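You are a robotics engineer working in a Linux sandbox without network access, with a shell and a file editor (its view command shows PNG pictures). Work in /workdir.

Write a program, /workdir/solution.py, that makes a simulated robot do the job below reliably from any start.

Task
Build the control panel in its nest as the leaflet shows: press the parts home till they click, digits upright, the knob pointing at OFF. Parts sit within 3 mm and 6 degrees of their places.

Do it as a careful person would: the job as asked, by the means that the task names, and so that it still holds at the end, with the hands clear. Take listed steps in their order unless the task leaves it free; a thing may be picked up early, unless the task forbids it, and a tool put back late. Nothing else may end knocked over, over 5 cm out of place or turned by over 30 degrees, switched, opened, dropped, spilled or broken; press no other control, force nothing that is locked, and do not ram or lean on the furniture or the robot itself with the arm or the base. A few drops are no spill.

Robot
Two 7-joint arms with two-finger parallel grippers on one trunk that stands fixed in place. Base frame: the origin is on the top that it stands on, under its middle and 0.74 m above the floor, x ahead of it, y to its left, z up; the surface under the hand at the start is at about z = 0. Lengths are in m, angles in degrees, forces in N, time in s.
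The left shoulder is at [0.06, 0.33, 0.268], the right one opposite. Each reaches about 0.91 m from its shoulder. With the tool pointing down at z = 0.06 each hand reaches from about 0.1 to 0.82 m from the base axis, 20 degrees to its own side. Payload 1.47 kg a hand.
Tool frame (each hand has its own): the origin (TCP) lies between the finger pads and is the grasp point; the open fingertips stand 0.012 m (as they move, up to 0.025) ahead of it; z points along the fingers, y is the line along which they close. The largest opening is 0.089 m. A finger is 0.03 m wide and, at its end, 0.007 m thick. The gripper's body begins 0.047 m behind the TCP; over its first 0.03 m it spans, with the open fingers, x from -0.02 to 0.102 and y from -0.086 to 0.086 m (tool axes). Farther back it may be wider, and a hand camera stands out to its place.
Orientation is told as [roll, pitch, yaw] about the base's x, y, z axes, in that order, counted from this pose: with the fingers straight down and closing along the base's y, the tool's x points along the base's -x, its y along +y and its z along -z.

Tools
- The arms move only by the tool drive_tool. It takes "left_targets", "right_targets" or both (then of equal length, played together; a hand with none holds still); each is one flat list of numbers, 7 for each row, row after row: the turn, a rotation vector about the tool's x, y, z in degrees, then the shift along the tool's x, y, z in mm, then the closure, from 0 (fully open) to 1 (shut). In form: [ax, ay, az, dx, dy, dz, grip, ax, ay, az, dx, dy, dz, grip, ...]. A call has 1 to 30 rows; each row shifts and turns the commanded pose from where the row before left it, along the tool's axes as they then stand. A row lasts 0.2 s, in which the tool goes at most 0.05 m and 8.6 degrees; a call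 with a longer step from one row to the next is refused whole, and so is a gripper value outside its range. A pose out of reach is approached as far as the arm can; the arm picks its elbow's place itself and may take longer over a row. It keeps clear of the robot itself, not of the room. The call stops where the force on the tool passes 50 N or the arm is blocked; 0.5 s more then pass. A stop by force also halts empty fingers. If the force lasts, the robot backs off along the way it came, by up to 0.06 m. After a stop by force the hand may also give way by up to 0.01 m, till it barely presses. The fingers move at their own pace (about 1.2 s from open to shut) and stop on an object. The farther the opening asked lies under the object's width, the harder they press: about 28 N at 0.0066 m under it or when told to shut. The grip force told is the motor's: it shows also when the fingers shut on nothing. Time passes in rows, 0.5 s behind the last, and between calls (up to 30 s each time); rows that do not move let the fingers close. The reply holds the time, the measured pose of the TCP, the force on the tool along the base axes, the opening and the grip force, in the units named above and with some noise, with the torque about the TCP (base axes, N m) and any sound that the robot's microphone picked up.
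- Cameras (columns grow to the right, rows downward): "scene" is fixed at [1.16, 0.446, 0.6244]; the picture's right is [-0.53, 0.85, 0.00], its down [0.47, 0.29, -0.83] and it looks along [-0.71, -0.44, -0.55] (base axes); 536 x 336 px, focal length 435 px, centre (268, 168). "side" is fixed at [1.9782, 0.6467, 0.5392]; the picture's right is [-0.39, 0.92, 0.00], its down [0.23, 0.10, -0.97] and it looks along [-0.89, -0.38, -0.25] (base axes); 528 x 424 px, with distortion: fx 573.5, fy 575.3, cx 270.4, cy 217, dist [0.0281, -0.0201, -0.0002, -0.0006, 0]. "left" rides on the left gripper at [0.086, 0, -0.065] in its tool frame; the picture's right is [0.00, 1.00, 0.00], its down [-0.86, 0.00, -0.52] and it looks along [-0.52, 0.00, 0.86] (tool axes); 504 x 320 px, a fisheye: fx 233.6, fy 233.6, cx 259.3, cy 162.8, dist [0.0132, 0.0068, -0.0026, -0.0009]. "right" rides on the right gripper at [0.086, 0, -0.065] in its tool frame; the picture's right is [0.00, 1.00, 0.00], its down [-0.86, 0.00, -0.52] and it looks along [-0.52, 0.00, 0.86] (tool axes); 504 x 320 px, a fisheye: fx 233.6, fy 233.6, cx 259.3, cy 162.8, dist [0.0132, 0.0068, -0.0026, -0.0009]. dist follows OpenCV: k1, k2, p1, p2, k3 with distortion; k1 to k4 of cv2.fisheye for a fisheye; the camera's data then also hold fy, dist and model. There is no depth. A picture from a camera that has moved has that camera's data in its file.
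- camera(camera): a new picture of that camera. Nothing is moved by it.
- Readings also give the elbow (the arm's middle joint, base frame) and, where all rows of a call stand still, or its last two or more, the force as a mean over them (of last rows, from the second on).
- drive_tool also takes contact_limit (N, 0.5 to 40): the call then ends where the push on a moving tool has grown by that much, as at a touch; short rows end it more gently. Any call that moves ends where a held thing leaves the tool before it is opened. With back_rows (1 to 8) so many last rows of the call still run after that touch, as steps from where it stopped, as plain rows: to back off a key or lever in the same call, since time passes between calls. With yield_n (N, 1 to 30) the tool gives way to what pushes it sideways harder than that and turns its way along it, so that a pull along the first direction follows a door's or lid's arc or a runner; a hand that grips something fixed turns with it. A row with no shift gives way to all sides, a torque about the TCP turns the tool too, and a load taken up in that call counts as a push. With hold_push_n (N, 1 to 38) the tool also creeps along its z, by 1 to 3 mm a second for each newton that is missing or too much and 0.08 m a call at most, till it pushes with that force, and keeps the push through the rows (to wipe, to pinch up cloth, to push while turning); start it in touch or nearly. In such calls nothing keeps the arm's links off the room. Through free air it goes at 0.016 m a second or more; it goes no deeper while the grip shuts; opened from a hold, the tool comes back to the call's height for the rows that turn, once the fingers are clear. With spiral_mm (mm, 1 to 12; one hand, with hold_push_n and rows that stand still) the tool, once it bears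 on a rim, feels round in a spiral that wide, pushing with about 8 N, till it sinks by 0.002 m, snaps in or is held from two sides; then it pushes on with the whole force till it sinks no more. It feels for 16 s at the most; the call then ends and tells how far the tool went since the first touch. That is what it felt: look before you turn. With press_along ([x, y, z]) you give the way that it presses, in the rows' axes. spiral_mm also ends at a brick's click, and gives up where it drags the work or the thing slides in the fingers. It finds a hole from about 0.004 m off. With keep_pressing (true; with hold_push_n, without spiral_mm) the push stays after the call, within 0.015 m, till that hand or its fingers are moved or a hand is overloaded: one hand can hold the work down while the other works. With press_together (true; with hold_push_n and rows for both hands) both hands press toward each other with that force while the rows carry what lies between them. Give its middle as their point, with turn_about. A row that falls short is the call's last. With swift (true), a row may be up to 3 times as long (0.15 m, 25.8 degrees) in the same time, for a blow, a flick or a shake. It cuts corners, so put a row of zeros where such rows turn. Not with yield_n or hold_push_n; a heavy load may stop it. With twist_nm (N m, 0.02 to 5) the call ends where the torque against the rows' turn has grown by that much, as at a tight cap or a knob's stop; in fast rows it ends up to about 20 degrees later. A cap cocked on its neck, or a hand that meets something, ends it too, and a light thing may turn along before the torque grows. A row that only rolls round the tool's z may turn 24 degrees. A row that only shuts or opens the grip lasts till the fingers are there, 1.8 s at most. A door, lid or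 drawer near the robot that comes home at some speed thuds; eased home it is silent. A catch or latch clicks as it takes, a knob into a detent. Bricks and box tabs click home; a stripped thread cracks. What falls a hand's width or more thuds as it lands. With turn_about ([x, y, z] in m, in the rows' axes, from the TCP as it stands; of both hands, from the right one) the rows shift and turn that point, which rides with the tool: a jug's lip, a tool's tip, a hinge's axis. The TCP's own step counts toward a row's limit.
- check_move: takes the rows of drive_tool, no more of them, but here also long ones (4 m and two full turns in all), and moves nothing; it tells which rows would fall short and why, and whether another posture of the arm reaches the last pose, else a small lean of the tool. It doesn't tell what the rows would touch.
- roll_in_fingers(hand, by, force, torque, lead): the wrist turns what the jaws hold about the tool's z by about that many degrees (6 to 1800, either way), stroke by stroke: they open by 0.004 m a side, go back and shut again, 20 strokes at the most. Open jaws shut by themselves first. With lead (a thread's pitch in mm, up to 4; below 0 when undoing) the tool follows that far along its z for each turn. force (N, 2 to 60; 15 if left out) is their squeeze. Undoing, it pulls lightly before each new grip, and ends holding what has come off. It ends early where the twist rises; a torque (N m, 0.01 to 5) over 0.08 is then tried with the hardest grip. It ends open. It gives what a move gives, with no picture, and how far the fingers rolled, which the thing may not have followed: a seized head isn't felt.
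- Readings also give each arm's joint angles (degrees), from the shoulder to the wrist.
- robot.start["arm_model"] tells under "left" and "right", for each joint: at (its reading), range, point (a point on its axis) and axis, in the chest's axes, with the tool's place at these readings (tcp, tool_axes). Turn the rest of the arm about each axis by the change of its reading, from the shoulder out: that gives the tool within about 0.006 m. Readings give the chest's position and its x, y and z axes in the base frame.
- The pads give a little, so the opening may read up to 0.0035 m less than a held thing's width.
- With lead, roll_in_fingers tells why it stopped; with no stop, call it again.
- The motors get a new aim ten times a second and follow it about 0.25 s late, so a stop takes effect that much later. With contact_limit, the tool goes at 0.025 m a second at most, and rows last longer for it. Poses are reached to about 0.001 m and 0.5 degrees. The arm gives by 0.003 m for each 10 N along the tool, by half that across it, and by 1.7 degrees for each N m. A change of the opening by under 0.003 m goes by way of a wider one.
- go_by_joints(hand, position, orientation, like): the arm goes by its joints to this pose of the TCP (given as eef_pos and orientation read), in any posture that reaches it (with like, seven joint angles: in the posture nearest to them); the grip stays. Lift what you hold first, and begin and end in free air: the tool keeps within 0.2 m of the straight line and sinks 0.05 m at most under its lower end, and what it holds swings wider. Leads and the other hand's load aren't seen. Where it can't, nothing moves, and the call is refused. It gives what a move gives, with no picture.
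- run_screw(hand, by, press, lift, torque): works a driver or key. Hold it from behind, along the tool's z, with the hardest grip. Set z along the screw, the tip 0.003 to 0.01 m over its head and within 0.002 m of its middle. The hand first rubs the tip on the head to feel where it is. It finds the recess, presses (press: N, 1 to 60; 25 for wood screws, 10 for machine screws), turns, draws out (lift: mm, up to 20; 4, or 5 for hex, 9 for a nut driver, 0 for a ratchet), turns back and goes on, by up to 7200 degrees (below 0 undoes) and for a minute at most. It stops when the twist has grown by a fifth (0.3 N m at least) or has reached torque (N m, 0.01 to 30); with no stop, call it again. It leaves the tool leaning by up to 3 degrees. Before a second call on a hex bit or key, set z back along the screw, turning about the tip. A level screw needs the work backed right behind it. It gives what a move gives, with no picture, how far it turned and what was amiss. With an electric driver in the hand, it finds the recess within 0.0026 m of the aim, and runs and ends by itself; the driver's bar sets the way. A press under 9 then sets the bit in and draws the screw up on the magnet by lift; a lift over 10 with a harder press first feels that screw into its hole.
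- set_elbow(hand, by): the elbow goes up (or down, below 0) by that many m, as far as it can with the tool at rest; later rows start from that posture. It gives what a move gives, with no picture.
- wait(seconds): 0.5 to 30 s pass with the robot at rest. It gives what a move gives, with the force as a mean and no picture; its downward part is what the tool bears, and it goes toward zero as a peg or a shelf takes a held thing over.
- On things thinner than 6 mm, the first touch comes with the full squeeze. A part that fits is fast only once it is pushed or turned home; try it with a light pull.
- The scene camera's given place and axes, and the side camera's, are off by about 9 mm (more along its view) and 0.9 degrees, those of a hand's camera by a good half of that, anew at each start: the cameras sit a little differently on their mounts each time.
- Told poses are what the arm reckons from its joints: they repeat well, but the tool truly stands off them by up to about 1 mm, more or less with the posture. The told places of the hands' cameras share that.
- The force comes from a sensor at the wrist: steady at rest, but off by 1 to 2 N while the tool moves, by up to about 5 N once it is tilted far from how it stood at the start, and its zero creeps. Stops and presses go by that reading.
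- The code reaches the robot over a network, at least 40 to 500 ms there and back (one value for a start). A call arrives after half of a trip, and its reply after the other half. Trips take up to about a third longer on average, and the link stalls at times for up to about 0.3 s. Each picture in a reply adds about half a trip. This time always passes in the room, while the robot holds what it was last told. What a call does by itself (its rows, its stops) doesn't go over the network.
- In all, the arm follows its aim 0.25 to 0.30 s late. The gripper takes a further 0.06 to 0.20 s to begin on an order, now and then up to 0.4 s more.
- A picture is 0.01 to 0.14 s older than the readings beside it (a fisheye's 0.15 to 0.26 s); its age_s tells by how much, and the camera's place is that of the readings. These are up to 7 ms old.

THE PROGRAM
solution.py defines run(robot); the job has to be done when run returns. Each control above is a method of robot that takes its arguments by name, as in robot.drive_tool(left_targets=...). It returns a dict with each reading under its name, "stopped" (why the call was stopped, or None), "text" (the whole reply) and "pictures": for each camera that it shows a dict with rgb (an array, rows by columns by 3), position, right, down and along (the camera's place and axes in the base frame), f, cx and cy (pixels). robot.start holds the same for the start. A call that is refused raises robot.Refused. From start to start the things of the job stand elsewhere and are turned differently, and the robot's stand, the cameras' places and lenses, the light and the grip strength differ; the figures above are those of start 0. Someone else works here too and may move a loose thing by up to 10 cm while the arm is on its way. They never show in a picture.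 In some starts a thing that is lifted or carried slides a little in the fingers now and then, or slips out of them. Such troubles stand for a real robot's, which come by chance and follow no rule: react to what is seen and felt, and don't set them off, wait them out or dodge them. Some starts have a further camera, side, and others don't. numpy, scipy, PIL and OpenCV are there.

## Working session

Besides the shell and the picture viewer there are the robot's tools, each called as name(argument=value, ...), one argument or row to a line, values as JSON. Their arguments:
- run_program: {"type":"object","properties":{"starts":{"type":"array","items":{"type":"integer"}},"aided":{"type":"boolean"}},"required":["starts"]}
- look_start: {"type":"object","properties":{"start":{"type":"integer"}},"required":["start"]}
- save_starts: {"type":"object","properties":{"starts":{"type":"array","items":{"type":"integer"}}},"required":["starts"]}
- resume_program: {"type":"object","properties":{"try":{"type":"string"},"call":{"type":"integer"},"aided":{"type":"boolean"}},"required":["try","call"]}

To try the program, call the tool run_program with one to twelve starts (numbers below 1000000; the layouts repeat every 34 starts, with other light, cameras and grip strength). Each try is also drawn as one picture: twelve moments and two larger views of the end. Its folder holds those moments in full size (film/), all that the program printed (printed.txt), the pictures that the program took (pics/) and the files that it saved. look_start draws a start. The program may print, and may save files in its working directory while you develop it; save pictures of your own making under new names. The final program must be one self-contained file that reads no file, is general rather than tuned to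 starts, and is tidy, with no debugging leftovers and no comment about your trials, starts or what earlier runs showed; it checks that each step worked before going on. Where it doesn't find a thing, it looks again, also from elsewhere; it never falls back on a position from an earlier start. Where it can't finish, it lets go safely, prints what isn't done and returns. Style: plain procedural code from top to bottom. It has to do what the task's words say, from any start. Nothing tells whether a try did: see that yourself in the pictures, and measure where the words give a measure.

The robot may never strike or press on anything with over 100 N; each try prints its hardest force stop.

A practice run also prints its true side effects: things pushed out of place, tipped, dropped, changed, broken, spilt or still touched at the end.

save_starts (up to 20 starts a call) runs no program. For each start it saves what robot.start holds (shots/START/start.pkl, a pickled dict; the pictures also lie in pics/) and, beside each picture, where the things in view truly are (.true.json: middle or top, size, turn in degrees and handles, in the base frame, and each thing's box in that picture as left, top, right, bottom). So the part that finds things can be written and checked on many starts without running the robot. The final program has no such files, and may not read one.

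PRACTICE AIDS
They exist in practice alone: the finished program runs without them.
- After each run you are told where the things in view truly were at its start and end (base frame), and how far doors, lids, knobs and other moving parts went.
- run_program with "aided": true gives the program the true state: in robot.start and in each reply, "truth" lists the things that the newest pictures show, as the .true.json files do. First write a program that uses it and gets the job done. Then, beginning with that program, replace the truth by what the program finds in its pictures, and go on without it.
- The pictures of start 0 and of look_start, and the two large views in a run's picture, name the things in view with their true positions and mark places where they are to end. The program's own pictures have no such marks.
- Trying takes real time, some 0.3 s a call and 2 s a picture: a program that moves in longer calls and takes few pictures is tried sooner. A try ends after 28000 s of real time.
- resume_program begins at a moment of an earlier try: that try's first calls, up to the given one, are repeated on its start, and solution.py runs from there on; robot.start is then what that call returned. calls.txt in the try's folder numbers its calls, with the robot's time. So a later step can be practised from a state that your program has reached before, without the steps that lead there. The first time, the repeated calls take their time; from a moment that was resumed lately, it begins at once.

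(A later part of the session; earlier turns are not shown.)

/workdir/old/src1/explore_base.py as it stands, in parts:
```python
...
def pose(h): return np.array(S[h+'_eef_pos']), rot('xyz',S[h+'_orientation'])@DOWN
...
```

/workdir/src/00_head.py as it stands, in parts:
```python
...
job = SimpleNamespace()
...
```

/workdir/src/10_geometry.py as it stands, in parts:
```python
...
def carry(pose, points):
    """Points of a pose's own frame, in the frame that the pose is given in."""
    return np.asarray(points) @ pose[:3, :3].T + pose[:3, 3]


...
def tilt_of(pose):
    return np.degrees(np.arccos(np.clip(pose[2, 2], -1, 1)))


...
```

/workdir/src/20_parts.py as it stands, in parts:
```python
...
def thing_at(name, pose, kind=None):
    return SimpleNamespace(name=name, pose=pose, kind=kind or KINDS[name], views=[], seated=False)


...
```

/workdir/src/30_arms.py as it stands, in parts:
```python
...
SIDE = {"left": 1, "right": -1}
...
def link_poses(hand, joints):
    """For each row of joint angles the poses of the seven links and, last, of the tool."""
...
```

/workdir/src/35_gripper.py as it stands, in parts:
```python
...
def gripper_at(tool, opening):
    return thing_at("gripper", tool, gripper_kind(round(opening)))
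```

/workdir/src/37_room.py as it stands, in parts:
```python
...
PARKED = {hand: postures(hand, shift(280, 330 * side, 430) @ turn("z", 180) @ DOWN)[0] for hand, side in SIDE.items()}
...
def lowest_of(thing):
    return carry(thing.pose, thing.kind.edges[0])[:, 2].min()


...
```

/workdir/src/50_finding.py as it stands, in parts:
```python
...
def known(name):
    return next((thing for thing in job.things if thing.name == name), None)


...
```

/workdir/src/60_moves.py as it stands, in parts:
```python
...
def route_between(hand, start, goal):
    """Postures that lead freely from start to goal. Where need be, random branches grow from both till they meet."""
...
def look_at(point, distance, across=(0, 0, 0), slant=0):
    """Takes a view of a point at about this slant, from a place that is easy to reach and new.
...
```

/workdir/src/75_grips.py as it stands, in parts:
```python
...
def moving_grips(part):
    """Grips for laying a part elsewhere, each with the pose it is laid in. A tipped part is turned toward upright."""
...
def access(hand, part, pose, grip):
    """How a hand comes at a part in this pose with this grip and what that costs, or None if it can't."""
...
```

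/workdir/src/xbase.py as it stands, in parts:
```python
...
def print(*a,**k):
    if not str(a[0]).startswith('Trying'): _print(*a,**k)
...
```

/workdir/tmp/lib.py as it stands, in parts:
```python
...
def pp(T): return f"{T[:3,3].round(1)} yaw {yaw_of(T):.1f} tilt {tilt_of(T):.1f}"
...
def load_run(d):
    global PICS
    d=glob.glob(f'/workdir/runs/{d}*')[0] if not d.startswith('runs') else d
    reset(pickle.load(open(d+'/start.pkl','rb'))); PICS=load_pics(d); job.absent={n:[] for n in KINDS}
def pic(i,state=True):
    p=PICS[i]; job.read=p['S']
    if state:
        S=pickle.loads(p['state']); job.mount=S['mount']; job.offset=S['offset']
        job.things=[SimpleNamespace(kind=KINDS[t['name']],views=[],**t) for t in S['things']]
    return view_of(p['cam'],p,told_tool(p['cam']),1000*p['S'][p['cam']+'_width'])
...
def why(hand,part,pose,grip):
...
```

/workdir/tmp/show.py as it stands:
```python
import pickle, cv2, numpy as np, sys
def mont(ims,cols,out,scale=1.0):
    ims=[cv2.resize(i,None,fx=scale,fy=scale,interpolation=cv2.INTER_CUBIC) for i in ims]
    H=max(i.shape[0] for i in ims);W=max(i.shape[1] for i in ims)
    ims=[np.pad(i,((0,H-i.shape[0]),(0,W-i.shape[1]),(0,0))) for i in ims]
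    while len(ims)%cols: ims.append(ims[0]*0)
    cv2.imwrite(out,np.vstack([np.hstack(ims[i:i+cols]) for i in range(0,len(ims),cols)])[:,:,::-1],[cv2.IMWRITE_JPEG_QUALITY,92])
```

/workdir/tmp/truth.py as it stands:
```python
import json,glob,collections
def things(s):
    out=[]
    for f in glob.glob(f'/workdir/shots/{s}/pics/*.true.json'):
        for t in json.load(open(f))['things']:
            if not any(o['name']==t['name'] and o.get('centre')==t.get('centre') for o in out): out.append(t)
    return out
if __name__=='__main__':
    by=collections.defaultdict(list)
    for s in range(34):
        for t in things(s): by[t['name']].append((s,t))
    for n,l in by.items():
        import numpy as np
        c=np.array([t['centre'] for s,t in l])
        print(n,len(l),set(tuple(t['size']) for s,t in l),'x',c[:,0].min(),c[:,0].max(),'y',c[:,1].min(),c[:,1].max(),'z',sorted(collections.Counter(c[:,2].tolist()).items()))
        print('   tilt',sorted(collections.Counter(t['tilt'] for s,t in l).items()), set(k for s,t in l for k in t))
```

```bash
cd /workdir; cat > tmp/t8.py <<'EOF'
exec(open('/workdir/tmp/lib.py').read())
load_run('041_start117')
for i in (52,58,64,70):
    v=pic(i); part=known('buzzer'); print(pp(part.pose))
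    for name in ('buzzer','grey button'):
        p=part if name=='buzzer' else thing_at(name,part.pose)
        G=[g for g in moving_grips(p) if tilt_of(g.laid)<1]
        print(name,len(G))
        if name=='buzzer':
          for g in G:
            for h in SIDE:
                a=access(h,part,part.pose,g)
                print('  ',h,pp(part.pose@g.tool),round(lowest_of(gripper_at(part.pose@g.tool,g.width)),2),a and round(a.cost,1),why(h,part,part.pose,g),'| laid',pp(g.laid),round(lowest_of(gripper_at(g.laid@g.tool,g.width)),2))
EOF
python tmp/t8.py
```

```text
[307.7 -16.9   7. ] yaw 179.7 tilt 90.0
buzzer 6
   left [300.   11.3  25.2] yaw -125.0 tilt 117.3 -11.02 None low 6 high 12 [('tray', np.float64(-10.0))] [ 34.  50.  -6. 155. -44. -84. -42.] room [12. 11. 11. 17. 12. 15.] hi room [49. 42. 37.] | laid [-0. -0.  2.] yaw 180.0 tilt 0.0 1.0
   right [300.   11.3  25.2] yaw -125.0 tilt 117.3 -11.02 None low 6 high 7 [('tray', np.float64(-10.0))] [118.  82. -68.  88.  24.  97. 146.] room [-26.  29.  29.  13.  29.  29.] hi room [-20.  49.  40.] | laid [-0. -0.  2.] yaw 180.0 tilt 0.0 1.0
   left [300.   12.3  25.2] yaw -125.0 tilt 117.3 -11.02 None low 6 high 11 [('tray', np.float64(-9.4))] [ 34.  50.  -6. 155. -44. -84. -42.] room [13. 11. 11. 18. 13. 15.] hi room [48. 41. 37.] | laid [-0. -0.  1.] yaw 180.0 tilt 0.0 1.0
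   right [300.   12.3  25.2] yaw -125.0 tilt 117.3 -11.02 None low 6 high 7 [('tray', np.float64(-9.4))] [118.  82. -68.  87.  24.  97. 146.] room [-26.  30.  14.  30.  30.  30.] hi room [-20.  49.  40.] | laid [-0. -0.  1.] yaw 180.0 tilt 0.0 1.0
   left [300.   13.3  25.2] yaw -125.0 tilt 117.3 -11.02 None low 6 high 11 [('tray', np.float64(-8.8))] [ 33.  50.  -6. 156. -44. -84. -43.] room [14. 12. 12. 18. 13. 15.] hi room [47. 41. 36.] | laid [-0. -0.  0.] yaw 180.0 tilt 0.0 1.0
   right [300.   13.3  25.2] yaw -125.0 tilt 117.3 -11.02 None low 6 high 7 [('tray', np.float64(-8.8))] [118.  83. -68.  87.  24.  98. 146.] room [-26.  30.  14.  30.  30.  30.] hi room [-20.  49.  40.] | laid [-0. -0.  0.] yaw 180.0 tilt 0.0 1.0
   left [300.   13.3  25.2] yaw 55.0 tilt 117.3 -47.78 None low 6 high 11 [('tray', np.float64(-16.1)), ('window', np.float64(-0.6))] [ 33.  50.  -6. 156. -44. -84. 137.] room [14. 12. 12. 18. 13. 15.] hi room [47. 41. 36.] | laid [0. 0. 0.] yaw -0.0 tilt 0.0 1.0
   right [300.   13.3  25.2] yaw 55.0 tilt 117.3 -47.78 None low 6 high 10 [('tray', np.float64(-16.1)), ('window', np.float64(-0.6))] [ 72.  52.  -1.  87. -27.  99.   6.] room [30. 30. 30. 30. 30. 14.] hi room [19. 27. 10.] | laid [0. 0. 0.] yaw -0.0 tilt 0.0 1.0
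   left [300.   12.3  25.2] yaw 55.0 tilt 117.3 -47.78 None low 6 high 11 [('tray', np.float64(-16.1)), ('window', np.float64(0.1))] [ 34.  50.  -6. 155. -44. -84. 138.] room [13. 11. 11. 18. 13. 15.] hi room [48. 41. 37.] | laid [0. 0. 1.] yaw -0.0 tilt 0.0 1.0
   right [300.   12.3  25.2] yaw 55.0 tilt 117.3 -47.78 None low 6 high 10 [('tray', np.float64(-16.1)), ('window', np.float64(0.1))] [ 73.  52.  -1.  87. -27.  99.   6.] room [30. 30. 30. 30. 30. 14.] hi room [19. 27. 10.] | laid [0. 0. 1.] yaw -0.0 tilt 0.0 1.0
   left [300.   11.3  25.2] yaw 55.0 tilt 117.3 -47.78 None low 6 high 12 [('tray', np.float64(-16.1)), ('window', np.float64(0.7))] [ 34.  50.  -6. 155. -44. -84. 138.] room [12. 11. 11. 17. 12. 15.] hi room [49. 42. 37.] | laid [0. 0. 2.] yaw -0.0 tilt 0.0 1.0
   right [300.   11.3  25.2] yaw 55.0 tilt 117.3 -47.78 None low 6 high 10 [('tray', np.float64(-16.1)), ('window', np.float64(0.7))] [ 73.  52.  -2.  87. -27.  98.   6.] room [29. 29. 29. 29. 29. 13.] hi room [19. 27. 10.] | laid [0. 0. 2.] yaw -0.0 tilt 0.0 1.0
grey button 6
[196.4 -11.2   7. ] yaw 58.5 tilt 90.0
buzzer 6
   left [222.8 -22.   26.3] yaw 126.8 tilt 119.1 -1.95 None low 6 high 8 [('nest', np.float64(-0.9)), ('grey button', np.float64(-0.6))] [  11.   63.   50.   95.   -9.   92. -151.] room [28. 28. 28. 28. 28. 28.] hi room [68. 68. 68.] | laid [-0.  0.  2.] yaw 90.0 tilt 0.0 1.0
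   right [222.8 -22.   26.3] yaw 126.8 tilt 119.1 -1.95 None low 6 high 11 [('nest', np.float64(-0.9)), ('grey button', np.float64(-0.6))] [  17.   30.   17.  131.   44.   68. -142.] room [28. 28. 28. 28. 28. 19.] hi room [68. 68. 68.] | laid [-0.  0.  2.] yaw 90.0 tilt 0.0 1.0
   left [223.6 -22.5  26.3] yaw 126.8 tilt 119.1 -1.95 None low 6 high 8 [('nest', np.float64(-1.4)), ('grey button', np.float64(-1.0))] [  11.   63.   50.   94.   -9.   92. -151.] room [28. 28. 28. 28. 28. 28.] hi room [68. 68. 68.] | laid [-0.  0.  1.] yaw 90.0 tilt 0.0 1.0
   right [223.6 -22.5  26.3] yaw 126.8 tilt 119.1 -1.95 None low 6 high 11 [('nest', np.float64(-1.4)), ('grey button', np.float64(-1.0))] [  17.   30.   17.  131.   44.   68. -142.] room [28. 28. 28. 28. 28. 19.] hi room [68. 68. 68.] | laid [-0.  0.  1.] yaw 90.0 tilt 0.0 1.0
   left [224.5 -23.   26.3] yaw 126.8 tilt 119.1 -1.95 None low 6 high 8 [('nest', np.float64(-1.9)), ('grey button', np.float64(-1.5))] [  11.   63.   50.   94.   -9.   93. -151.] room [27. 27. 27. 27. 27. 27.] hi room [68. 68. 68.] | laid [-0.  0.  0.] yaw 90.0 tilt 0.0 1.0
   right [224.5 -23.   26.3] yaw 126.8 tilt 119.1 -1.95 None low 6 high 11 [('nest', np.float64(-1.9)), ('grey button', np.float64(-1.5))] [  18.   30.   16.  131.   44.   68. -142.] room [27. 27. 27. 27. 27. 19.] hi room [68. 68. 68.] | laid [-0.  0.  0.] yaw 90.0 tilt 0.0 1.0
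   left [224.5 -23.   26.3] yaw -53.2 tilt 119.1 -47.95 None low 6 high 11 [('grey button', np.float64(-1.5)), ('rack', np.float64(-5.1))] [46. 48.  5. 93. 20. 96.  4.] room [27. 27. 27. 27. 27. 27.] hi room [68. 68. 68.] | laid [0. 0. 0.] yaw -90.0 tilt 0.0 1.0
   right [224.5 -23.   26.3] yaw -53.2 tilt 119.1 -47.95 None low 6 high 11 [('grey button', np.float64(-1.5)), ('rack', np.float64(-5.1))] [ 18.  30.  16. 131.  44.  68.  38.] room [27. 27. 27. 27. 27. 19.] hi room [68. 68. 68.] | laid [0. 0. 0.] yaw -90.0 tilt 0.0 1.0
   left [223.6 -22.5  26.3] yaw -53.2 tilt 119.1 -47.95 None low 6 high 11 [('grey button', np.float64(-1.0)), ('rack', np.float64(-4.3))] [46. 48.  5. 94. 20. 95.  4.] room [28. 28. 28. 28. 28. 28.] hi room [68. 68. 68.] | laid [0. 0. 1.] yaw -90.0 tilt 0.0 1.0
   right [223.6 -22.5  26.3] yaw -53.2 tilt 119.1 -47.95 None low 6 high 11 [('grey button', np.float64(-1.0)), ('rack', np.float64(-4.3))] [ 17.  30.  17. 131.  44.  68.  38.] room [28. 28. 28. 28. 28. 19.] hi room [68. 68. 68.] | laid [0. 0. 1.] yaw -90.0 tilt 0.0 1.0
   left [222.8 -22.   26.3] yaw -53.2 tilt 119.1 -47.95 None low 6 high 11 [('grey button', np.float64(-0.6)), ('rack', np.float64(-4.1))] [46. 47.  6. 94. 20. 95.  4.] room [28. 28. 28. 28. 28. 28.] hi room [68. 68. 68.] | laid [0. 0. 2.] yaw -90.0 tilt 0.0 1.0
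   right [222.8 -22.   26.3] yaw -53.2 tilt 119.1 -47.95 None low 6 high 11 [('grey button', np.float64(-0.6)), ('rack', np.float64(-4.1))] [ 17.  30.  17. 131.  44.  68.  38.] room [28. 28. 28. 28. 28. 19.] hi room [68. 68. 68.] | laid [0. 0. 2.] yaw -90.0 tilt 0.0 1.0
grey button 6
[196.  -50.2   7. ] yaw -88.7 tilt 90.0
buzzer 6
   left [226.3 -55.3  25.9] yaw 28.1 tilt 118.6 -48.1 None low 6 high 9 [('nest', np.float64(-17.5)), ('housing', np.float64(-0.1))] [40. 47.  9. 96. 29. 89. 46.] room [22. 22. 22. 22. 22. 22.] hi room [73. 71. 63.] | laid [0. 0. 0.] yaw 90.0 tilt 0.0 1.0
   right [226.3 -55.3  25.9] yaw 28.1 tilt 118.6 -48.1 None low 6 high 12 [('nest', np.float64(-17.5)), ('housing', np.float64(-0.1))] [ 30.  32.   4. 124.  35.  79.  -2.] room [22. 22. 22. 22. 22. 22.] hi room [73. 73. 73.] | laid [0. 0. 0.] yaw 90.0 tilt 0.0 1.0
   left [225.3 -55.3  25.9] yaw 28.1 tilt 118.6 -48.1 None low 6 high 9 [('nest', np.float64(-17.5)), ('housing', np.float64(-0.1))] [40. 47.  9. 96. 29. 89. 46.] room [22. 22. 22. 22. 22. 22.] hi room [73. 71. 63.] | laid [0. 0. 1.] yaw 90.0 tilt 0.0 1.0
   right [225.3 -55.3  25.9] yaw 28.1 tilt 118.6 -48.1 None low 6 high 12 [('nest', np.float64(-17.5)), ('housing', np.float64(-0.1))] [ 30.  32.   4. 124.  35.  79.  -2.] room [22. 22. 22. 22. 22. 22.] hi room [73. 73. 73.] | laid [0. 0. 1.] yaw 90.0 tilt 0.0 1.0
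   left [224.3 -55.3  25.9] yaw 28.1 tilt 118.6 -48.1 None low 6 high 9 [('nest', np.float64(-17.4)), ('housing', np.float64(-0.1))] [40. 47. 10. 97. 29. 89. 46.] room [23. 23. 23. 23. 23. 23.] hi room [73. 71. 64.] | laid [0. 0. 2.] yaw 90.0 tilt 0.0 1.0
   right [224.3 -55.3  25.9] yaw 28.1 tilt 118.6 -48.1 None low 6 high 12 [('nest', np.float64(-17.4)), ('housing', np.float64(-0.1))] [ 29.  32.   4. 124.  35.  79.  -2.] room [23. 23. 23. 23. 23. 23.] hi room [73. 73. 73.] | laid [0. 0. 2.] yaw 90.0 tilt 0.0 1.0
   left [224.3 -55.3  25.9] yaw -151.9 tilt 118.6 -5.27 None low 6 high 9 [] [  40.   47.   10.   97.   29.   89. -134.] room [23. 23. 23. 23. 23. 23.] hi room [73. 73. 68.] | laid [-0. -0.  2.] yaw -90.0 tilt 0.0 1.0
   right [224.3 -55.3  25.9] yaw -151.9 tilt 118.6 -5.27 None low 6 high 9 [] [ -26.   58.   58.  126.   -6.   68. -147.] room [  7. -46.  23. -41.  23.  23.] hi room [ -2. -41.  36.] | laid [-0. -0.  2.] yaw -90.0 tilt 0.0 1.0
   left [225.3 -55.3  25.9] yaw -151.9 tilt 118.6 -5.27 None low 6 high 9 [] [  40.   47.    9.   96.   29.   89. -134.] room [22. 22. 22. 22. 22. 22.] hi room [73. 73. 68.] | laid [-0. -0.  1.] yaw -90.0 tilt 0.0 1.0
   right [225.3 -55.3  25.9] yaw -151.9 tilt 118.6 -5.27 None low 6 high 9 [] [ -26.   58.   58.  126.   -6.   68. -147.] room [  7. -46.  22. -40.  22.  22.] hi room [ -2. -41.  36.] | laid [-0. -0.  1.] yaw -90.0 tilt 0.0 1.0
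   left [226.3 -55.3  25.9] yaw -151.9 tilt 118.6 -5.27 None low 6 high 9 [] [  40.   47.    9.   96.   29.   89. -134.] room [22. 22. 22. 22. 22. 22.] hi room [73. 73. 68.] | laid [-0. -0.  0.] yaw -90.0 tilt 0.0 1.0
   right [226.3 -55.3  25.9] yaw -151.9 tilt 118.6 -5.27 None low 6 high 9 [] [ -25.   58.   58.  126.   -6.   68. -147.] room [  7. -47.  22. -40.  22.  22.] hi room [ -2. -41.  37.] | laid [-0. -0.  0.] yaw -90.0 tilt 0.0 1.0
grey button 6
[191.8  -1.6   7. ] yaw -1.7 tilt 90.0
buzzer 6
   left [196.3 -29.8  26. ] yaw 63.1 tilt 118.8 -4.17 None low 6 high 10 [] [ 90.  55. -20.  83.   4. 105. 146.] room [15. 23.  6. 29. -3. 36.] hi room [26. 39.  5.] | laid [-0. -0.  2.] yaw 180.0 tilt 0.0 1.0
   right [196.3 -29.8  26. ] yaw 63.1 tilt 118.8 -4.17 None low 6 high 7 [] [ 47.  53. -17. 161. -59. -90.  -4.] room [ 23.  22.  22.  20.   3. -24.] hi room [  41.  -89. -101.] | laid [-0. -0.  2.] yaw 180.0 tilt 0.0 1.0
   left [196.2 -30.8  26. ] yaw 63.1 tilt 118.8 -4.17 None low 6 high 10 [] [ 90.  55. -20.  83.   4. 105. 146.] room [15. 23.  6. 29. -3. 36.] hi room [25. 39.  5.] | laid [-0. -0.  1.] yaw 180.0 tilt 0.0 1.0
   right [196.2 -30.8  26. ] yaw 63.1 tilt 118.8 -4.17 None low 6 high 6 [] [ 47.  53. -17. 161. -59. -90.  -5.] room [ 23.  22.  22.  19.  -0. -27.] hi room [  40.  -85. -105.] | laid [-0. -0.  1.] yaw 180.0 tilt 0.0 1.0
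   left [196.2 -31.8  26. ] yaw 63.1 tilt 118.8 -4.17 None low 6 high 10 [] [ 89.  56. -20.  82.   4. 105. 146.] room [15. 23.  6. 29. -3. 36.] hi room [25. 39.  4.] | laid [-0. -0.  0.] yaw 180.0 tilt 0.0 1.0
   right [196.2 -31.8  26. ] yaw 63.1 tilt 118.8 -4.17 None low 6 high 6 [] [ 46.  53. -17. 161. -59. -89.  -5.] room [ 23.  22.  22.  18.  -4. -30.] hi room [  39.  -92. -103.] | laid [-0. -0.  0.] yaw 180.0 tilt 0.0 1.0
   left [196.2 -31.8  26. ] yaw -116.9 tilt 118.8 -48.08 None low 6 high 12 [] [ 79.  54.  -6.  82.  -4. 105. -27.] room [23. 29. 36. 15. 37.  6.] hi room [39. 45. 25.] | laid [0. 0. 0.] yaw -0.0 tilt 0.0 1.0
   right [196.2 -31.8  26. ] yaw -116.9 tilt 118.8 -48.08 None low 6 high 5 [] [-11.  53.  20. 167. -62. -53. 150.] room [ 18.  -4. -30.  22. -58. -80.] hi room [-103.  -98.  -92.] | laid [0. 0. 0.] yaw -0.0 tilt 0.0 1.0
   left [196.2 -30.8  26. ] yaw -116.9 tilt 118.8 -48.08 None low 6 high 12 [] [ 79.  53.  -6.  83.  -4. 105. -27.] room [23. 29. 36. 15. 37.  6.] hi room [39. 45. 25.] | laid [0. 0. 1.] yaw -0.0 tilt 0.0 1.0
   right [196.2 -30.8  26. ] yaw -116.9 tilt 118.8 -48.08 None low 6 high 5 [] [-10.  53.  20. 167. -62. -53. 150.] room [ 19.  -0. -27.  22. -55. -77.] hi room [-100. -105.  -85.] | laid [0. 0. 1.] yaw -0.0 tilt 0.0 1.0
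   left [196.3 -29.8  26. ] yaw -116.9 tilt 118.8 -48.08 None low 6 high 12 [] [ 79.  53.  -6.  83.  -4. 105. -27.] room [23. 29. 36. 15. 37.  6.] hi room [39. 45. 26.] | laid [0. 0. 2.] yaw -0.0 tilt 0.0 1.0
   right [196.3 -29.8  26. ] yaw -116.9 tilt 118.8 -48.08 None low 6 high 6 [] [ -9.  53.  20. 167. -62. -54. 151.] room [ 20.   3. -24. -52.  22. -75.] hi room [-103. -101.  -99.] | laid [0. 0. 2.] yaw -0.0 tilt 0.0 1.0
grey button 6
```

```bash
cd /workdir; cat tmp/z.py; for n in 598 1388 1448 1937; do grep -E "^($((n-4))|$((n-3))|$((n-2))|$((n-1))|$n|$((n+1))) " runs/041_start135/trace.txt | cut -c1-220; echo; done; grep -c REFUSED runs/041_start135/trace.txt; grep -h "HITCH" runs/041_start1{10,12,13,18,28}/log.txt | cut -c1-100
```

```text
# usage: z.py run "idx" x y z [half] -> crops round a point, raw on top, model below
exec(open('tmp/lib.py').read()); load_run(sys.argv[1])
idx=eval(sys.argv[2]); P=np.array([float(a) for a in sys.argv[3:6]]); h=int(sys.argv[6]) if len(sys.argv)>6 else 24; sc=max(2,120//h)
R=[[],[]]
for i in idx:
    v=pic(i); x,y=project(v,P[None])[0].round().astype(int); x=np.clip(x,h,504-h); y=np.clip(y,h,320-h)
    for k in (0,1): R[k].append(draw(job.things[4:]*k,v,sc,(x-h,y-h,x+h,y+h)))
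cv2.imwrite('tmp/a.jpg',np.vstack([np.hstack(r) for r in R])[...,::-1],[1,92])
596 go_by l {} [467.2 324.3 265. ] [9.7, 14.7, 114.1] w 74.0 F [-0.5, 0.1, -0.4] [-10 -10   2 121  18  75 -81]  
597 go_by l {} [384.9 316.7 361.3] [8.7, 3.4, 144.1] w 74.0 F [-0.5, 0.5, -0.5] [ -3 -27  -1 121   8  89 -40]  
598 go_by l {} [280.2 330.3 430. ] [-0.1, -0.1, -179.8] w 74.0 F [-0.3, 0.5, -0.2] [  0 -44   0 119   0 105   0]  
599 go_by r {} [ 371.1 -212.7  293.2] [9.6, 13.4, 173.2] w 60.0 F [-0.3, -0.5, 0.3] [ 18 -34  11 139 -10  69  38]  

1386 go_by l {} [248.3 436.4 203.1] [23.5, 23.9, 112.6] w 30.0 F [-0.8, 0.6, -0.3] [  8 -34 -46 144  -3  88 -98]  
1387 go_by l {} [287.7 409.8 321.3] [16.8, 1.9, 143.8] w 30.0 F [-0.4, 0.2, -0.1] [  4 -39 -23 132  -2  97 -49]  
1388 go_by l {} [279.7 330.1 430. ] [-0.1, -0.1, -179.9] w 30.0 F [-0.4, 0.5, -0.2] [  0 -44   0 120   0 105   0]  
1389 go_by r {} [ 380.3 -306.1  410.8] [-0.9, 12.6, -168.7] w 29.6 F [0.3, -1.0, 1.5] [  4 -38  -1 124   2  82  -8]  

1444 go_by r {} [330.5 -56.4 155.2] [6.9, 33.1, 146.1] w 29.6 F [0.4, -0.7, 1.4] [ 79  -3 -17 135 -36  65 119]  
1445 go_by r {} [399.5 -25.  153.5] [3.9, 27.9, 133.2] w 29.6 F [0.1, -0.7, 1.6] [ 73  10 -21 120 -26  62 116]  
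1446 go_by r {} [481.4  -4.4 146.1] [0.0, 23.1, 121.7] w 29.6 F [0.3, -0.8, 1.8] [ 66  22 -22 105 -16  60 112]  
1449 go_by r {} [330.8  40.3 146.8] [0.7, 21.7, 136.1] w 29.6 F [0.2, -1.6, 1.8] [ 76   9 -14 121 -22  59 119]  

1933 go_by r {} [  55.3 -147.   103.7] [-5.0, -41.9, -12.5] w 29.6 F [2.1, -0.7, 0.9] [ 90 -21  33 162 -17  70 -37]  
1934 go_by r {} [ -51.  -121.5   88.7] [9.2, -31.9, -20.2] w 29.6 F [1.9, -0.6, 0.7] [ 98 -14  38 155 -15  61 -18]  
1935 go_by r {} [-105.2  -70.9  135.3] [0.0, -26.8, 18.0] w 29.6 F [1.9, -0.6, 0.9] [111 -15  26 148 -20  60 -50]  
1938 go_by r {} [-34.5 -89.6 124.5] [-19.6, -32.4, 63.8] w 29.6 F [1.7, -0.4, 1.0] [116 -27  24 164 -30  56 -82]  

0
135/25 HITCH the fingers did not close on the board
141/27 HITCH the board has been moved
126/24 HITCH the housing is no longer where it was
136/26 HITCH the housing is not where it was
341/58 HITCH the right arm was stopped or lost its load
412/70 HITCH the right arm was stopped or lost its load
97/20 HITCH the housing is no longer where it was
104/22 HITCH the housing has been moved
110/24 HITCH the housing has been moved
116/26 HITCH the housing has been moved
174/27 HITCH the housing won't go home
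228/33 HITCH the housing won't go home
895/128 HITCH the fingers did not close on the window
923/131 HITCH the fingers did not close on the window
373/56 HITCH the fingers did not close on the relay
```

```bash
cd /workdir; sed -n '2,30p' runs/041_start118/log.txt | cut -c1-200; echo; grep -n -A14 "WINDOW" runs/041_start118/log.txt | cut -c1-200 | head -30; echo; sed -n '2,14p' runs/041_start113/log.txt | cut -c1-200
```

```text
96/19 HOUSING [118.6 29.1 0.2] yaw 100.8 tilt 0.6 0.67 0.67 196 
96/19 MOVE housing right [114.3 53.3 34.7] yaw 100.9 tilt 165.3 -> [495. -389.6 34.4] yaw 15.0 tilt 165.0
108/20  hover [1.1 -0.8 -0.5 -0.1 -0.3 -0. ] [0.67] 
113/20  grip [0.5 -0.8 0.2 -0.3 0.3 -0. ] 0.0
122/21  in hand [-0.2 -0.1 -0. 0. -0.1 -0. ] [0.4] 
125/21  laid [1.3 -0.3 8.9 -0.3 0.6 -0. ] [0.2, -0.1, 0.2]
134/23 HOUSING [485. -396.6 8.9] yaw 14.7 tilt 0.1 0.6 0.6 258 
138/24  hover [0.1 0.6 -0.9 -0.3 0.1 -0.1] [0.61] 
142/24  grip [-0.1 0.5 -0.4 0.3 0. 0. ] 0.0
148/25  in hand [0.5 -0.2 0.2 0. -0.6 -0.1] [0.51] 
153/25  base [0. 0. 0.] touch [0.4 0. 13.3] [0.1, -0.1, 0.5] 
154/25  press True [-0.5 -1. 12.7] [1.6, -2.4, 8.2] 
155/25  press True [2.4 -2.1 11.4] [-9.2, 5.1, 6.1] 
159/26  in hand [-0.2 0.2 0.2 0. -0.4 -0.2] [0.55] 
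162/26  base [0. 0. 0.] touch [0. 0.7 11.1] [0.2, -0.2, -0.5] 
163/26  press True [1.2 -0.8 9.6] [5.6, -3.0, 6.0] 
164/26  press True [1.7 -2.9 7.8] [-0.7, -1.2, 16.1] 
170/27  in hand [0.1 -0. -0.1 -0. -0.6 0.3] [0.54] 
172/27  laid [-0.2 0.1 -0.4 0. -0.8 -0.1] [-0.6, -0.5, 1.9]
174/27 HITCH the housing won't go home
183/29 HOUSING [484.8 -394.8 7.6] yaw 15.1 tilt 0.2 0.61 0.61 398 
189/30  hover [2.7 1. 0.2 1.6 0.4 -0.3] [0.66] 
194/30  grip [-0.2 0.3 -0.4 0.1 -0.1 -0. ] 0.4
200/31  in hand [-0. 0.2 -0.4 0. 0.2 -0.2] [0.5] 
205/31  base [0. 0. 0.] touch [-0.2 0.4 13.1] [0.1, -0.5, -0.2] 
206/31  press True [0.4 -2.1 12.7] [-1.6, 2.4, 5.6] 
207/31  press True [1.8 -5. 12.2] [-2.8, 2.6, 7.8] 
211/32  in hand [-0. 0.3 0.1 -0. -1. -0.1] [0.57] 
216/32  base [0.3 -0. -0.1] touch [0.2 -0.2 11.6] [0.0, -0.1, 1.0] 

155:879/127 WINDOW [188.1 -240.7 0. ] yaw 27.1 tilt 0.0 0.81 2.28 1621 
156-889/128  hover [-0.1 0.2 -0. 0. 0. -0.1] [0.8] 
157-893/128  grip [-0.7 -0.3 12.2 0.1 -0. -0.1] 16.0
158-895/128 HITCH the fingers did not close on the window
159:907/130 WINDOW [188. -240.8 0. ] yaw -152.9 tilt 0.0 0.78 2.26 1665 
160-917/131  hover [0.2 0.1 -0. 0. 0. 0.1] [0.81] 
161-921/131  grip [-0.6 0.4 12.1 0. -0.2 -0.1] 16.0
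162-923/131 HITCH the fingers did not close on the window
163:935/133 WINDOW [188.4 -240.7 -0. ] yaw -152.7 tilt 0.0 0.8 2.25 1710 
164-935/133 MOVE window left [194.1 -237.8 30.9] yaw 27.3 tilt 165.0 -> [164.6 -18.2 30.9] yaw -30.0 tilt 165.0
165-946/134  hover [0.3 0.1 -0. 0. -0. -0.3] [0.74] 
166-951/134  grip [0.3 0.3 0.4 -0.3 -0.4 -0.4] 0.0
167-956/135  in hand [-0.3 0.1 0.1 0. 0.3 0.5] [0.74] 
168-958/135  laid [0.2 -1.3 -0.1 0. 0.1 -0.1] [1.5, -0.5, 1.2]
169:971/137 WINDOW [159.4 -15.9 -0. ] yaw -30.2 tilt 0.0 0.77 2.03 1774 
170-975/138  hover [0.2 0.4 -0. 0. -0. 0.2] [0.79] 
171-978/138  grip [-0.3 -0.2 0.4 -0. -0.2 -0.3] 0.0
172-983/139  in hand [-0.2 -0. -0.1 0. -0.6 -1.8] [0.39] 
173-987/139  base [0.4 0.7 0.1] touch [-0. 0.3 4.9] [-1.2, -1.2, -1.1] 
174-988/139  press True [0.1 0.2 2.5] [-1.1, -1.0, 0.3] heard: snap it sank and bears again, or is held fro
175-992/140  seated [0.2 0.5 -1.3] [0.7] heard: snap 
176-999/142 KNOB [554.5 -231. -0. ] yaw 163.8 tilt 0.0 0.63 1.74 1819 
177-1005/143  hover [-0.1 0.4 -0. -0. -0. -0.5] [0.6] 
178-1008/143  grip [0.1 0.3 -0. 0. 0. -0.1] -0.2
179-1013/144  in hand [1.2 0.3 0.2 -0. 3.2 0.9] [0.62] 
180-1018/145  base [0.1 0. -0.1] touch [0.2 -0.1 -1.2] [-1.0, -1.1, -0.2] heard: snap
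181-1022/146  seated [0.1 0.3 -3. ] [0.68] heard: snap 

93/19 HOUSING [427.2 125.2 -0.1] yaw -1.3 tilt 0.3 0.74 0.74 188 
97/20  hover [-4.2 -0.9 0.1 0.3 0.2 -0.4] [0.43] 
97/20 HITCH the housing is no longer where it was
104/22 HITCH the housing has been moved
110/24 HITCH the housing has been moved
116/26 HITCH the housing has been moved
123/28 HOUSING [517.3 117.7 0. ] yaw -1.3 tilt 0.3 0.74 0.74 226 
128/29  hover [0.2 0.5 -0.3 -0.5 0.2 -0.1] [0.74] 
131/29  grip [-0.4 -0.1 0.4 -0. 0.3 -0.4] 0.1
136/30  in hand [1.2 0.5 -0.1 0.1 0.1 0.1] [0.67] 
141/30  base [0. 0. 0.] touch [0.7 -0.2 -0.3] [0.3, -0.5, 0.7] 
142/30  press False [0.9 -0.1 -0.4] [-3.4, -5.4, 11.3] 
146/31  seated [-0.8 -0. -0.1] [0.7] 
```

```bash
cd /workdir; cat > tmp/t8.py <<'EOF'
exec(open('/workdir/tmp/lib.py').read())
load_run('041_start135')
v=pic(89)
nest=known('nest').pose
def travel(hand,goal):
    t0=time.time(); r=route_between(hand,PARKED[hand],goal)
    print(hand,goal.round(),pp(link_poses(hand,goal)[0,-1]),'route',len(r),round(time.time()-t0,1),flush=True)
def look(h): pass
for h in SIDE: job.read[h+'_joint angles']=PARKED[h]
job.views=[]
for place in carry(nest, list(product(range(-450, 451, 180), (-300, -120, 50, 220), [0]))):
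    print(place.round(),end=' '); look_at(place,240)
EOF
timeout 500 python tmp/t8.py
```

```text
[870. 298.  -0.] left [ 2. 47.  0. 70. -0. 40. -0.] [816.7 300.4 146.3] yaw -2.2 tilt 156.9 route 1 0.0
[870. 118.  -0.] left [15. 54.  0. 57. -0. 46. -0.] [817.6 131.9 146.3] yaw -14.7 tilt 156.9 route 1 0.0
[869. -52.  -0.] right [19. 62. -0. 43.  0. 52.  0.] [818.  -69.2 146.3] yaw 19.0 tilt 156.9 route 1 0.0
[ 868. -222.   -0.] right [ 30.  50. -12.  77. -53.  41.  99.] [ 780.2 -154.5  109.9] yaw -37.4 tilt 131.8 route 2 0.1
[690. 299.  -0.] left [ -6.  20.   1. 109.  29.  40. -74.] [654.3 339.  146.3] yaw -47.8 tilt 156.8 route 1 0.0
[690. 119.  -0.] left [ -4.  27.  17. 102.  17.  40. -66.] [665.7 167.3 146.3] yaw -63.5 tilt 156.8 route 1 0.0
[689. -51.  -0.] right [  5.  31.  13.  95.  18.  42. -65.] [ 669.6 -101.1  146.3] yaw 68.9 tilt 156.8 route 1 0.0
[ 688. -221.   -0.] right [-19.  23.  22. 109.  17.  37. -66.] [ 657.2 -264.8  146.3] yaw 54.9 tilt 156.8 route 1 0.0
[510. 300.  -0.] left [ 10. -11. -18. 147.  30.  34. -80.] [475.  340.4 146.3] yaw -48.8 tilt 156.9 route 1 0.0
[510. 120.  -0.] left [ 25.  -9.  -0. 151.  -0.  15.  -0.] [460.9 142.7 146.3] yaw -25.0 tilt 156.9 route 1 0.0
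[509. -50.  -0.] right [ 32.  -3.   0. 145.   0.  15.   0.] [463.2 -78.5 146.3] yaw 31.9 tilt 156.9 route 1 0.0
[ 508. -220.   -0.] right [ 14. -16.   0. 158.   0.  15.   0.] [ 455.9 -232.9  146.3] yaw 13.8 tilt 156.9 route 1 0.0
[330. 301.  -0.] left [ 22. -25.  10. 155. -19.  61. 126.] [324.7 247.3 146.3] yaw 83.8 tilt 156.9 route 1 0.0
[330. 121.  -0.] left [ 65. -11.  -6. 143. -27.  59. 128.] [296.7  78.3 146.3] yaw 52.2 tilt 156.8 route 1 0.0
[329. -49.   0.] right [ 35. -23.  -3. 158.  32.  37. -84.] [ 330.1 -103.   146.3] yaw 91.2 tilt 156.9 route 1 0.0
[ 328. -219.    0.] right [ 33. -21.  14. 152. -19.  59. 124.] [ 307.6 -169.5  146.3] yaw -67.6 tilt 156.9 route 1 0.0
[150. 302.   0.] left [ 16. -20.   0. 154.  -1.  80. 129.] [230.2 282.4 132.6] yaw 107.3 tilt 146.4 route 1 0.0
[150. 122.   0.] left [  39.  -34.   -3.  161.   20.   66. -131.] [199.1 142.8 146.3] yaw -156.7 tilt 156.9 route 1 0.0
[149. -48.   0.] left [ 65. -23.  -3. 158.  32.  37. -84.] [177.2  -2.7 146.3] yaw -121.8 tilt 156.9 route 1 0.0
[ 148. -218.    0.] right [ 36. -43.  38. 160.  12.  77. 140.] [ 141.9 -165.   146.3] yaw -83.3 tilt 156.9 route 1 0.0
[-30. 302.   0.] left [ 121.  -25.   11.  157.   12.   81. -123.] [-72.8 232.7 132.6] yaw 117.4 tilt 146.4 route 2 0.2
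[-30. 122.   0.] left [142. -34.   3. 161. -20.  66. 131.] [-79.7 143.8 146.3] yaw -23.5 tilt 156.9 route 2 0.2
[-31. -48.   0.] left [ 71.   6.   6. 129.  32.  66. -85.] [ 47.  -72.3 132.6] yaw -138.3 tilt 146.4 route 1 0.0
[ -32. -218.    0.] right [165. -54.  10. 171. -10.  78. 133.] [ -73.5 -251.7  146.3] yaw 39.3 tilt 156.9 route 0 4.1
```

```bash
cd /workdir; sed -n '31,50p' runs/041_start118/log.txt | cut -c1-200; grep -E "^(89[0-5]|92[01]) " runs/041_start118/trace.txt | cut -c1-330; grep STOCK runs/041_start118/log.txt | tail -1; cat tmp/s.py; python tmp/s.py 041_start118:126,127,128,22,23,24
```

```text
217/32  press True [-6.7 -0.1 11.3] [3.4, -1.4, 5.1] 
218/32  press True [2.1 -6.9 10.1] [-1.1, 2.8, 6.3] 
224/33  in hand [-0. -0.2 0.1 -0.1 -0.9 0.1] [0.58] 
226/33  laid [0.4 0.4 0.6 -0. -0.6 -0.1] [0.4, -0.9, 2.3]
228/33 HITCH the housing won't go home
236/35 HOUSING [481.9 -396.8 6.3] yaw -165.0 tilt 0.2 0.63 0.63 542 
243/36  hover [0.2 1. 0.7 0.8 0.2 0. ] [0.62] 
248/36  grip [0.3 0.5 -0.6 -0.2 -0.1 0.1] 0.0
254/37  in hand [-0. -0.2 -0.6 0. 0.5 0.3] [0.52] 
259/37  base [0. 0. 0.] touch [0.2 -0.1 12.9] [-0.1, -0.2, 0.5] 
260/37  press True [-1. -0.9 11.3] [-0.4, -2.6, 6.6] 
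261/37  press True [0.1 0.5 9.4] [1.0, 0.8, 8.1] 
265/38  in hand [0.1 0.3 0.4 0. 0.8 -0.3] [0.55] 
270/38  base [0. 0. 0.] touch [0.7 0.4 9.5] [-0.2, -0.4, 0.4] 
271/38  press True [-0.4 -4.9 4.4] [0.4, 2.4, 3.0] 
272/38  press True [-0.1 -4.9 1. ] [-0.7, -0.8, 1.2] it sank and bears again, or is held fro
276/39  seated [-0.2 1.4 0.1] [0.69] 
287/41 BOARD [505.7 369.7 11.2] yaw 84.6 tilt 14.8 0.77 0.77 674 
291/42  hover [-0.3 0.6 0. 0.4 -0. -0.1] [0.77] 
296/42  grip [-0.5 0.3 0.3 -0.4 0. 0. ] 0.0
890 drive l {} [ 193.8 -250.4   55.1] [0.1, 0.1, -63.1] w 66.0 F [0.9, -0.3, 1.1] [  43   45   43   94  -36   55 -144]  
891 drive l {} [ 194.1 -249.9   56.4] [-0.2, -0.3, -62.7] w 66.0 F [0.7, -0.4, 0.8] [  42   45   43   95  -36   54 -144]  
892 drive l {} [ 193.  -249.7   55.1] [0.1, 0.1, -63.1] w 66.0 F [0.7, -0.3, 0.9] [  43   45   43   95  -36   55 -144]  
893 drive l {'contact_limit': 5} [ 192.8 -250.3   40.1] [0.1, 0.1, -63.2] w 66.0 F [0.8, -0.6, 1.0] [  43   47   42   95  -37   54 -144]  
894 drive l {} [ 192.9 -250.4   40.5] [0.1, 0.1, -63.2] w 66.0 F [0.8, -0.5, 1.0] [  43   47   42   95  -37   54 -144]  
895 drive l {} [ 193.2 -250.3  105.9] [0.1, 0.0, -63.1] w 66.0 F [0.8, -0.2, 0.6] [  41   41   46   93  -33   60 -146]  
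920 drive l {} [ 193.9 -250.6   56. ] [0.2, -0.2, -62.4] w 66.0 F [1.0, -0.1, 0.7] [  43   45   43   95  -36   55 -144]  
921 drive l {'contact_limit': 5} [ 193.2 -249.7   40. ] [0.2, -0.1, -62.9] w 66.0 F [0.8, 0.0, 1.1] [  43   46   42   95  -37   53 -143]  
604/90 STOCK tray[285 -221]0:1.97 red b[622 -1]0:3.31 green[222 54]0:3.27 windo[188 -241]0:2.93 grey [578 -161]0:2.73 grey [254 -94]0:2.73 grey [362 -322]0:2.67 grey [581 -67]0:2.66 grey [360 -186]0:2.64 knob[554 -232]0:2.32 rack[470 -92]0:1.87 rack[475 254]0:1.82 missing []
# s.py run:i,i,i run:i ... -> sheet with the model drawn
exec(open('tmp/lib.py').read()); I=[]
for spec in sys.argv[1:]:
    run,idx=spec.split(':'); load_run(run)
    for i in map(int,idx.split(',')):
        v=pic(i); im=np.ascontiguousarray(draw(job.things[4:],v,1,(60,0,460,270))); cv2.putText(im,f"{run[9:]}:{i}",(3,14),0,.5,(255,255,0),1); I.append(im)
while len(I)%3: I.append(0*I[0])
cv2.imwrite('tmp/a.jpg',np.vstack([np.hstack(I[k:k+3]) for k in range(0,len(I),3)])[...,::-1],[1,92])
```

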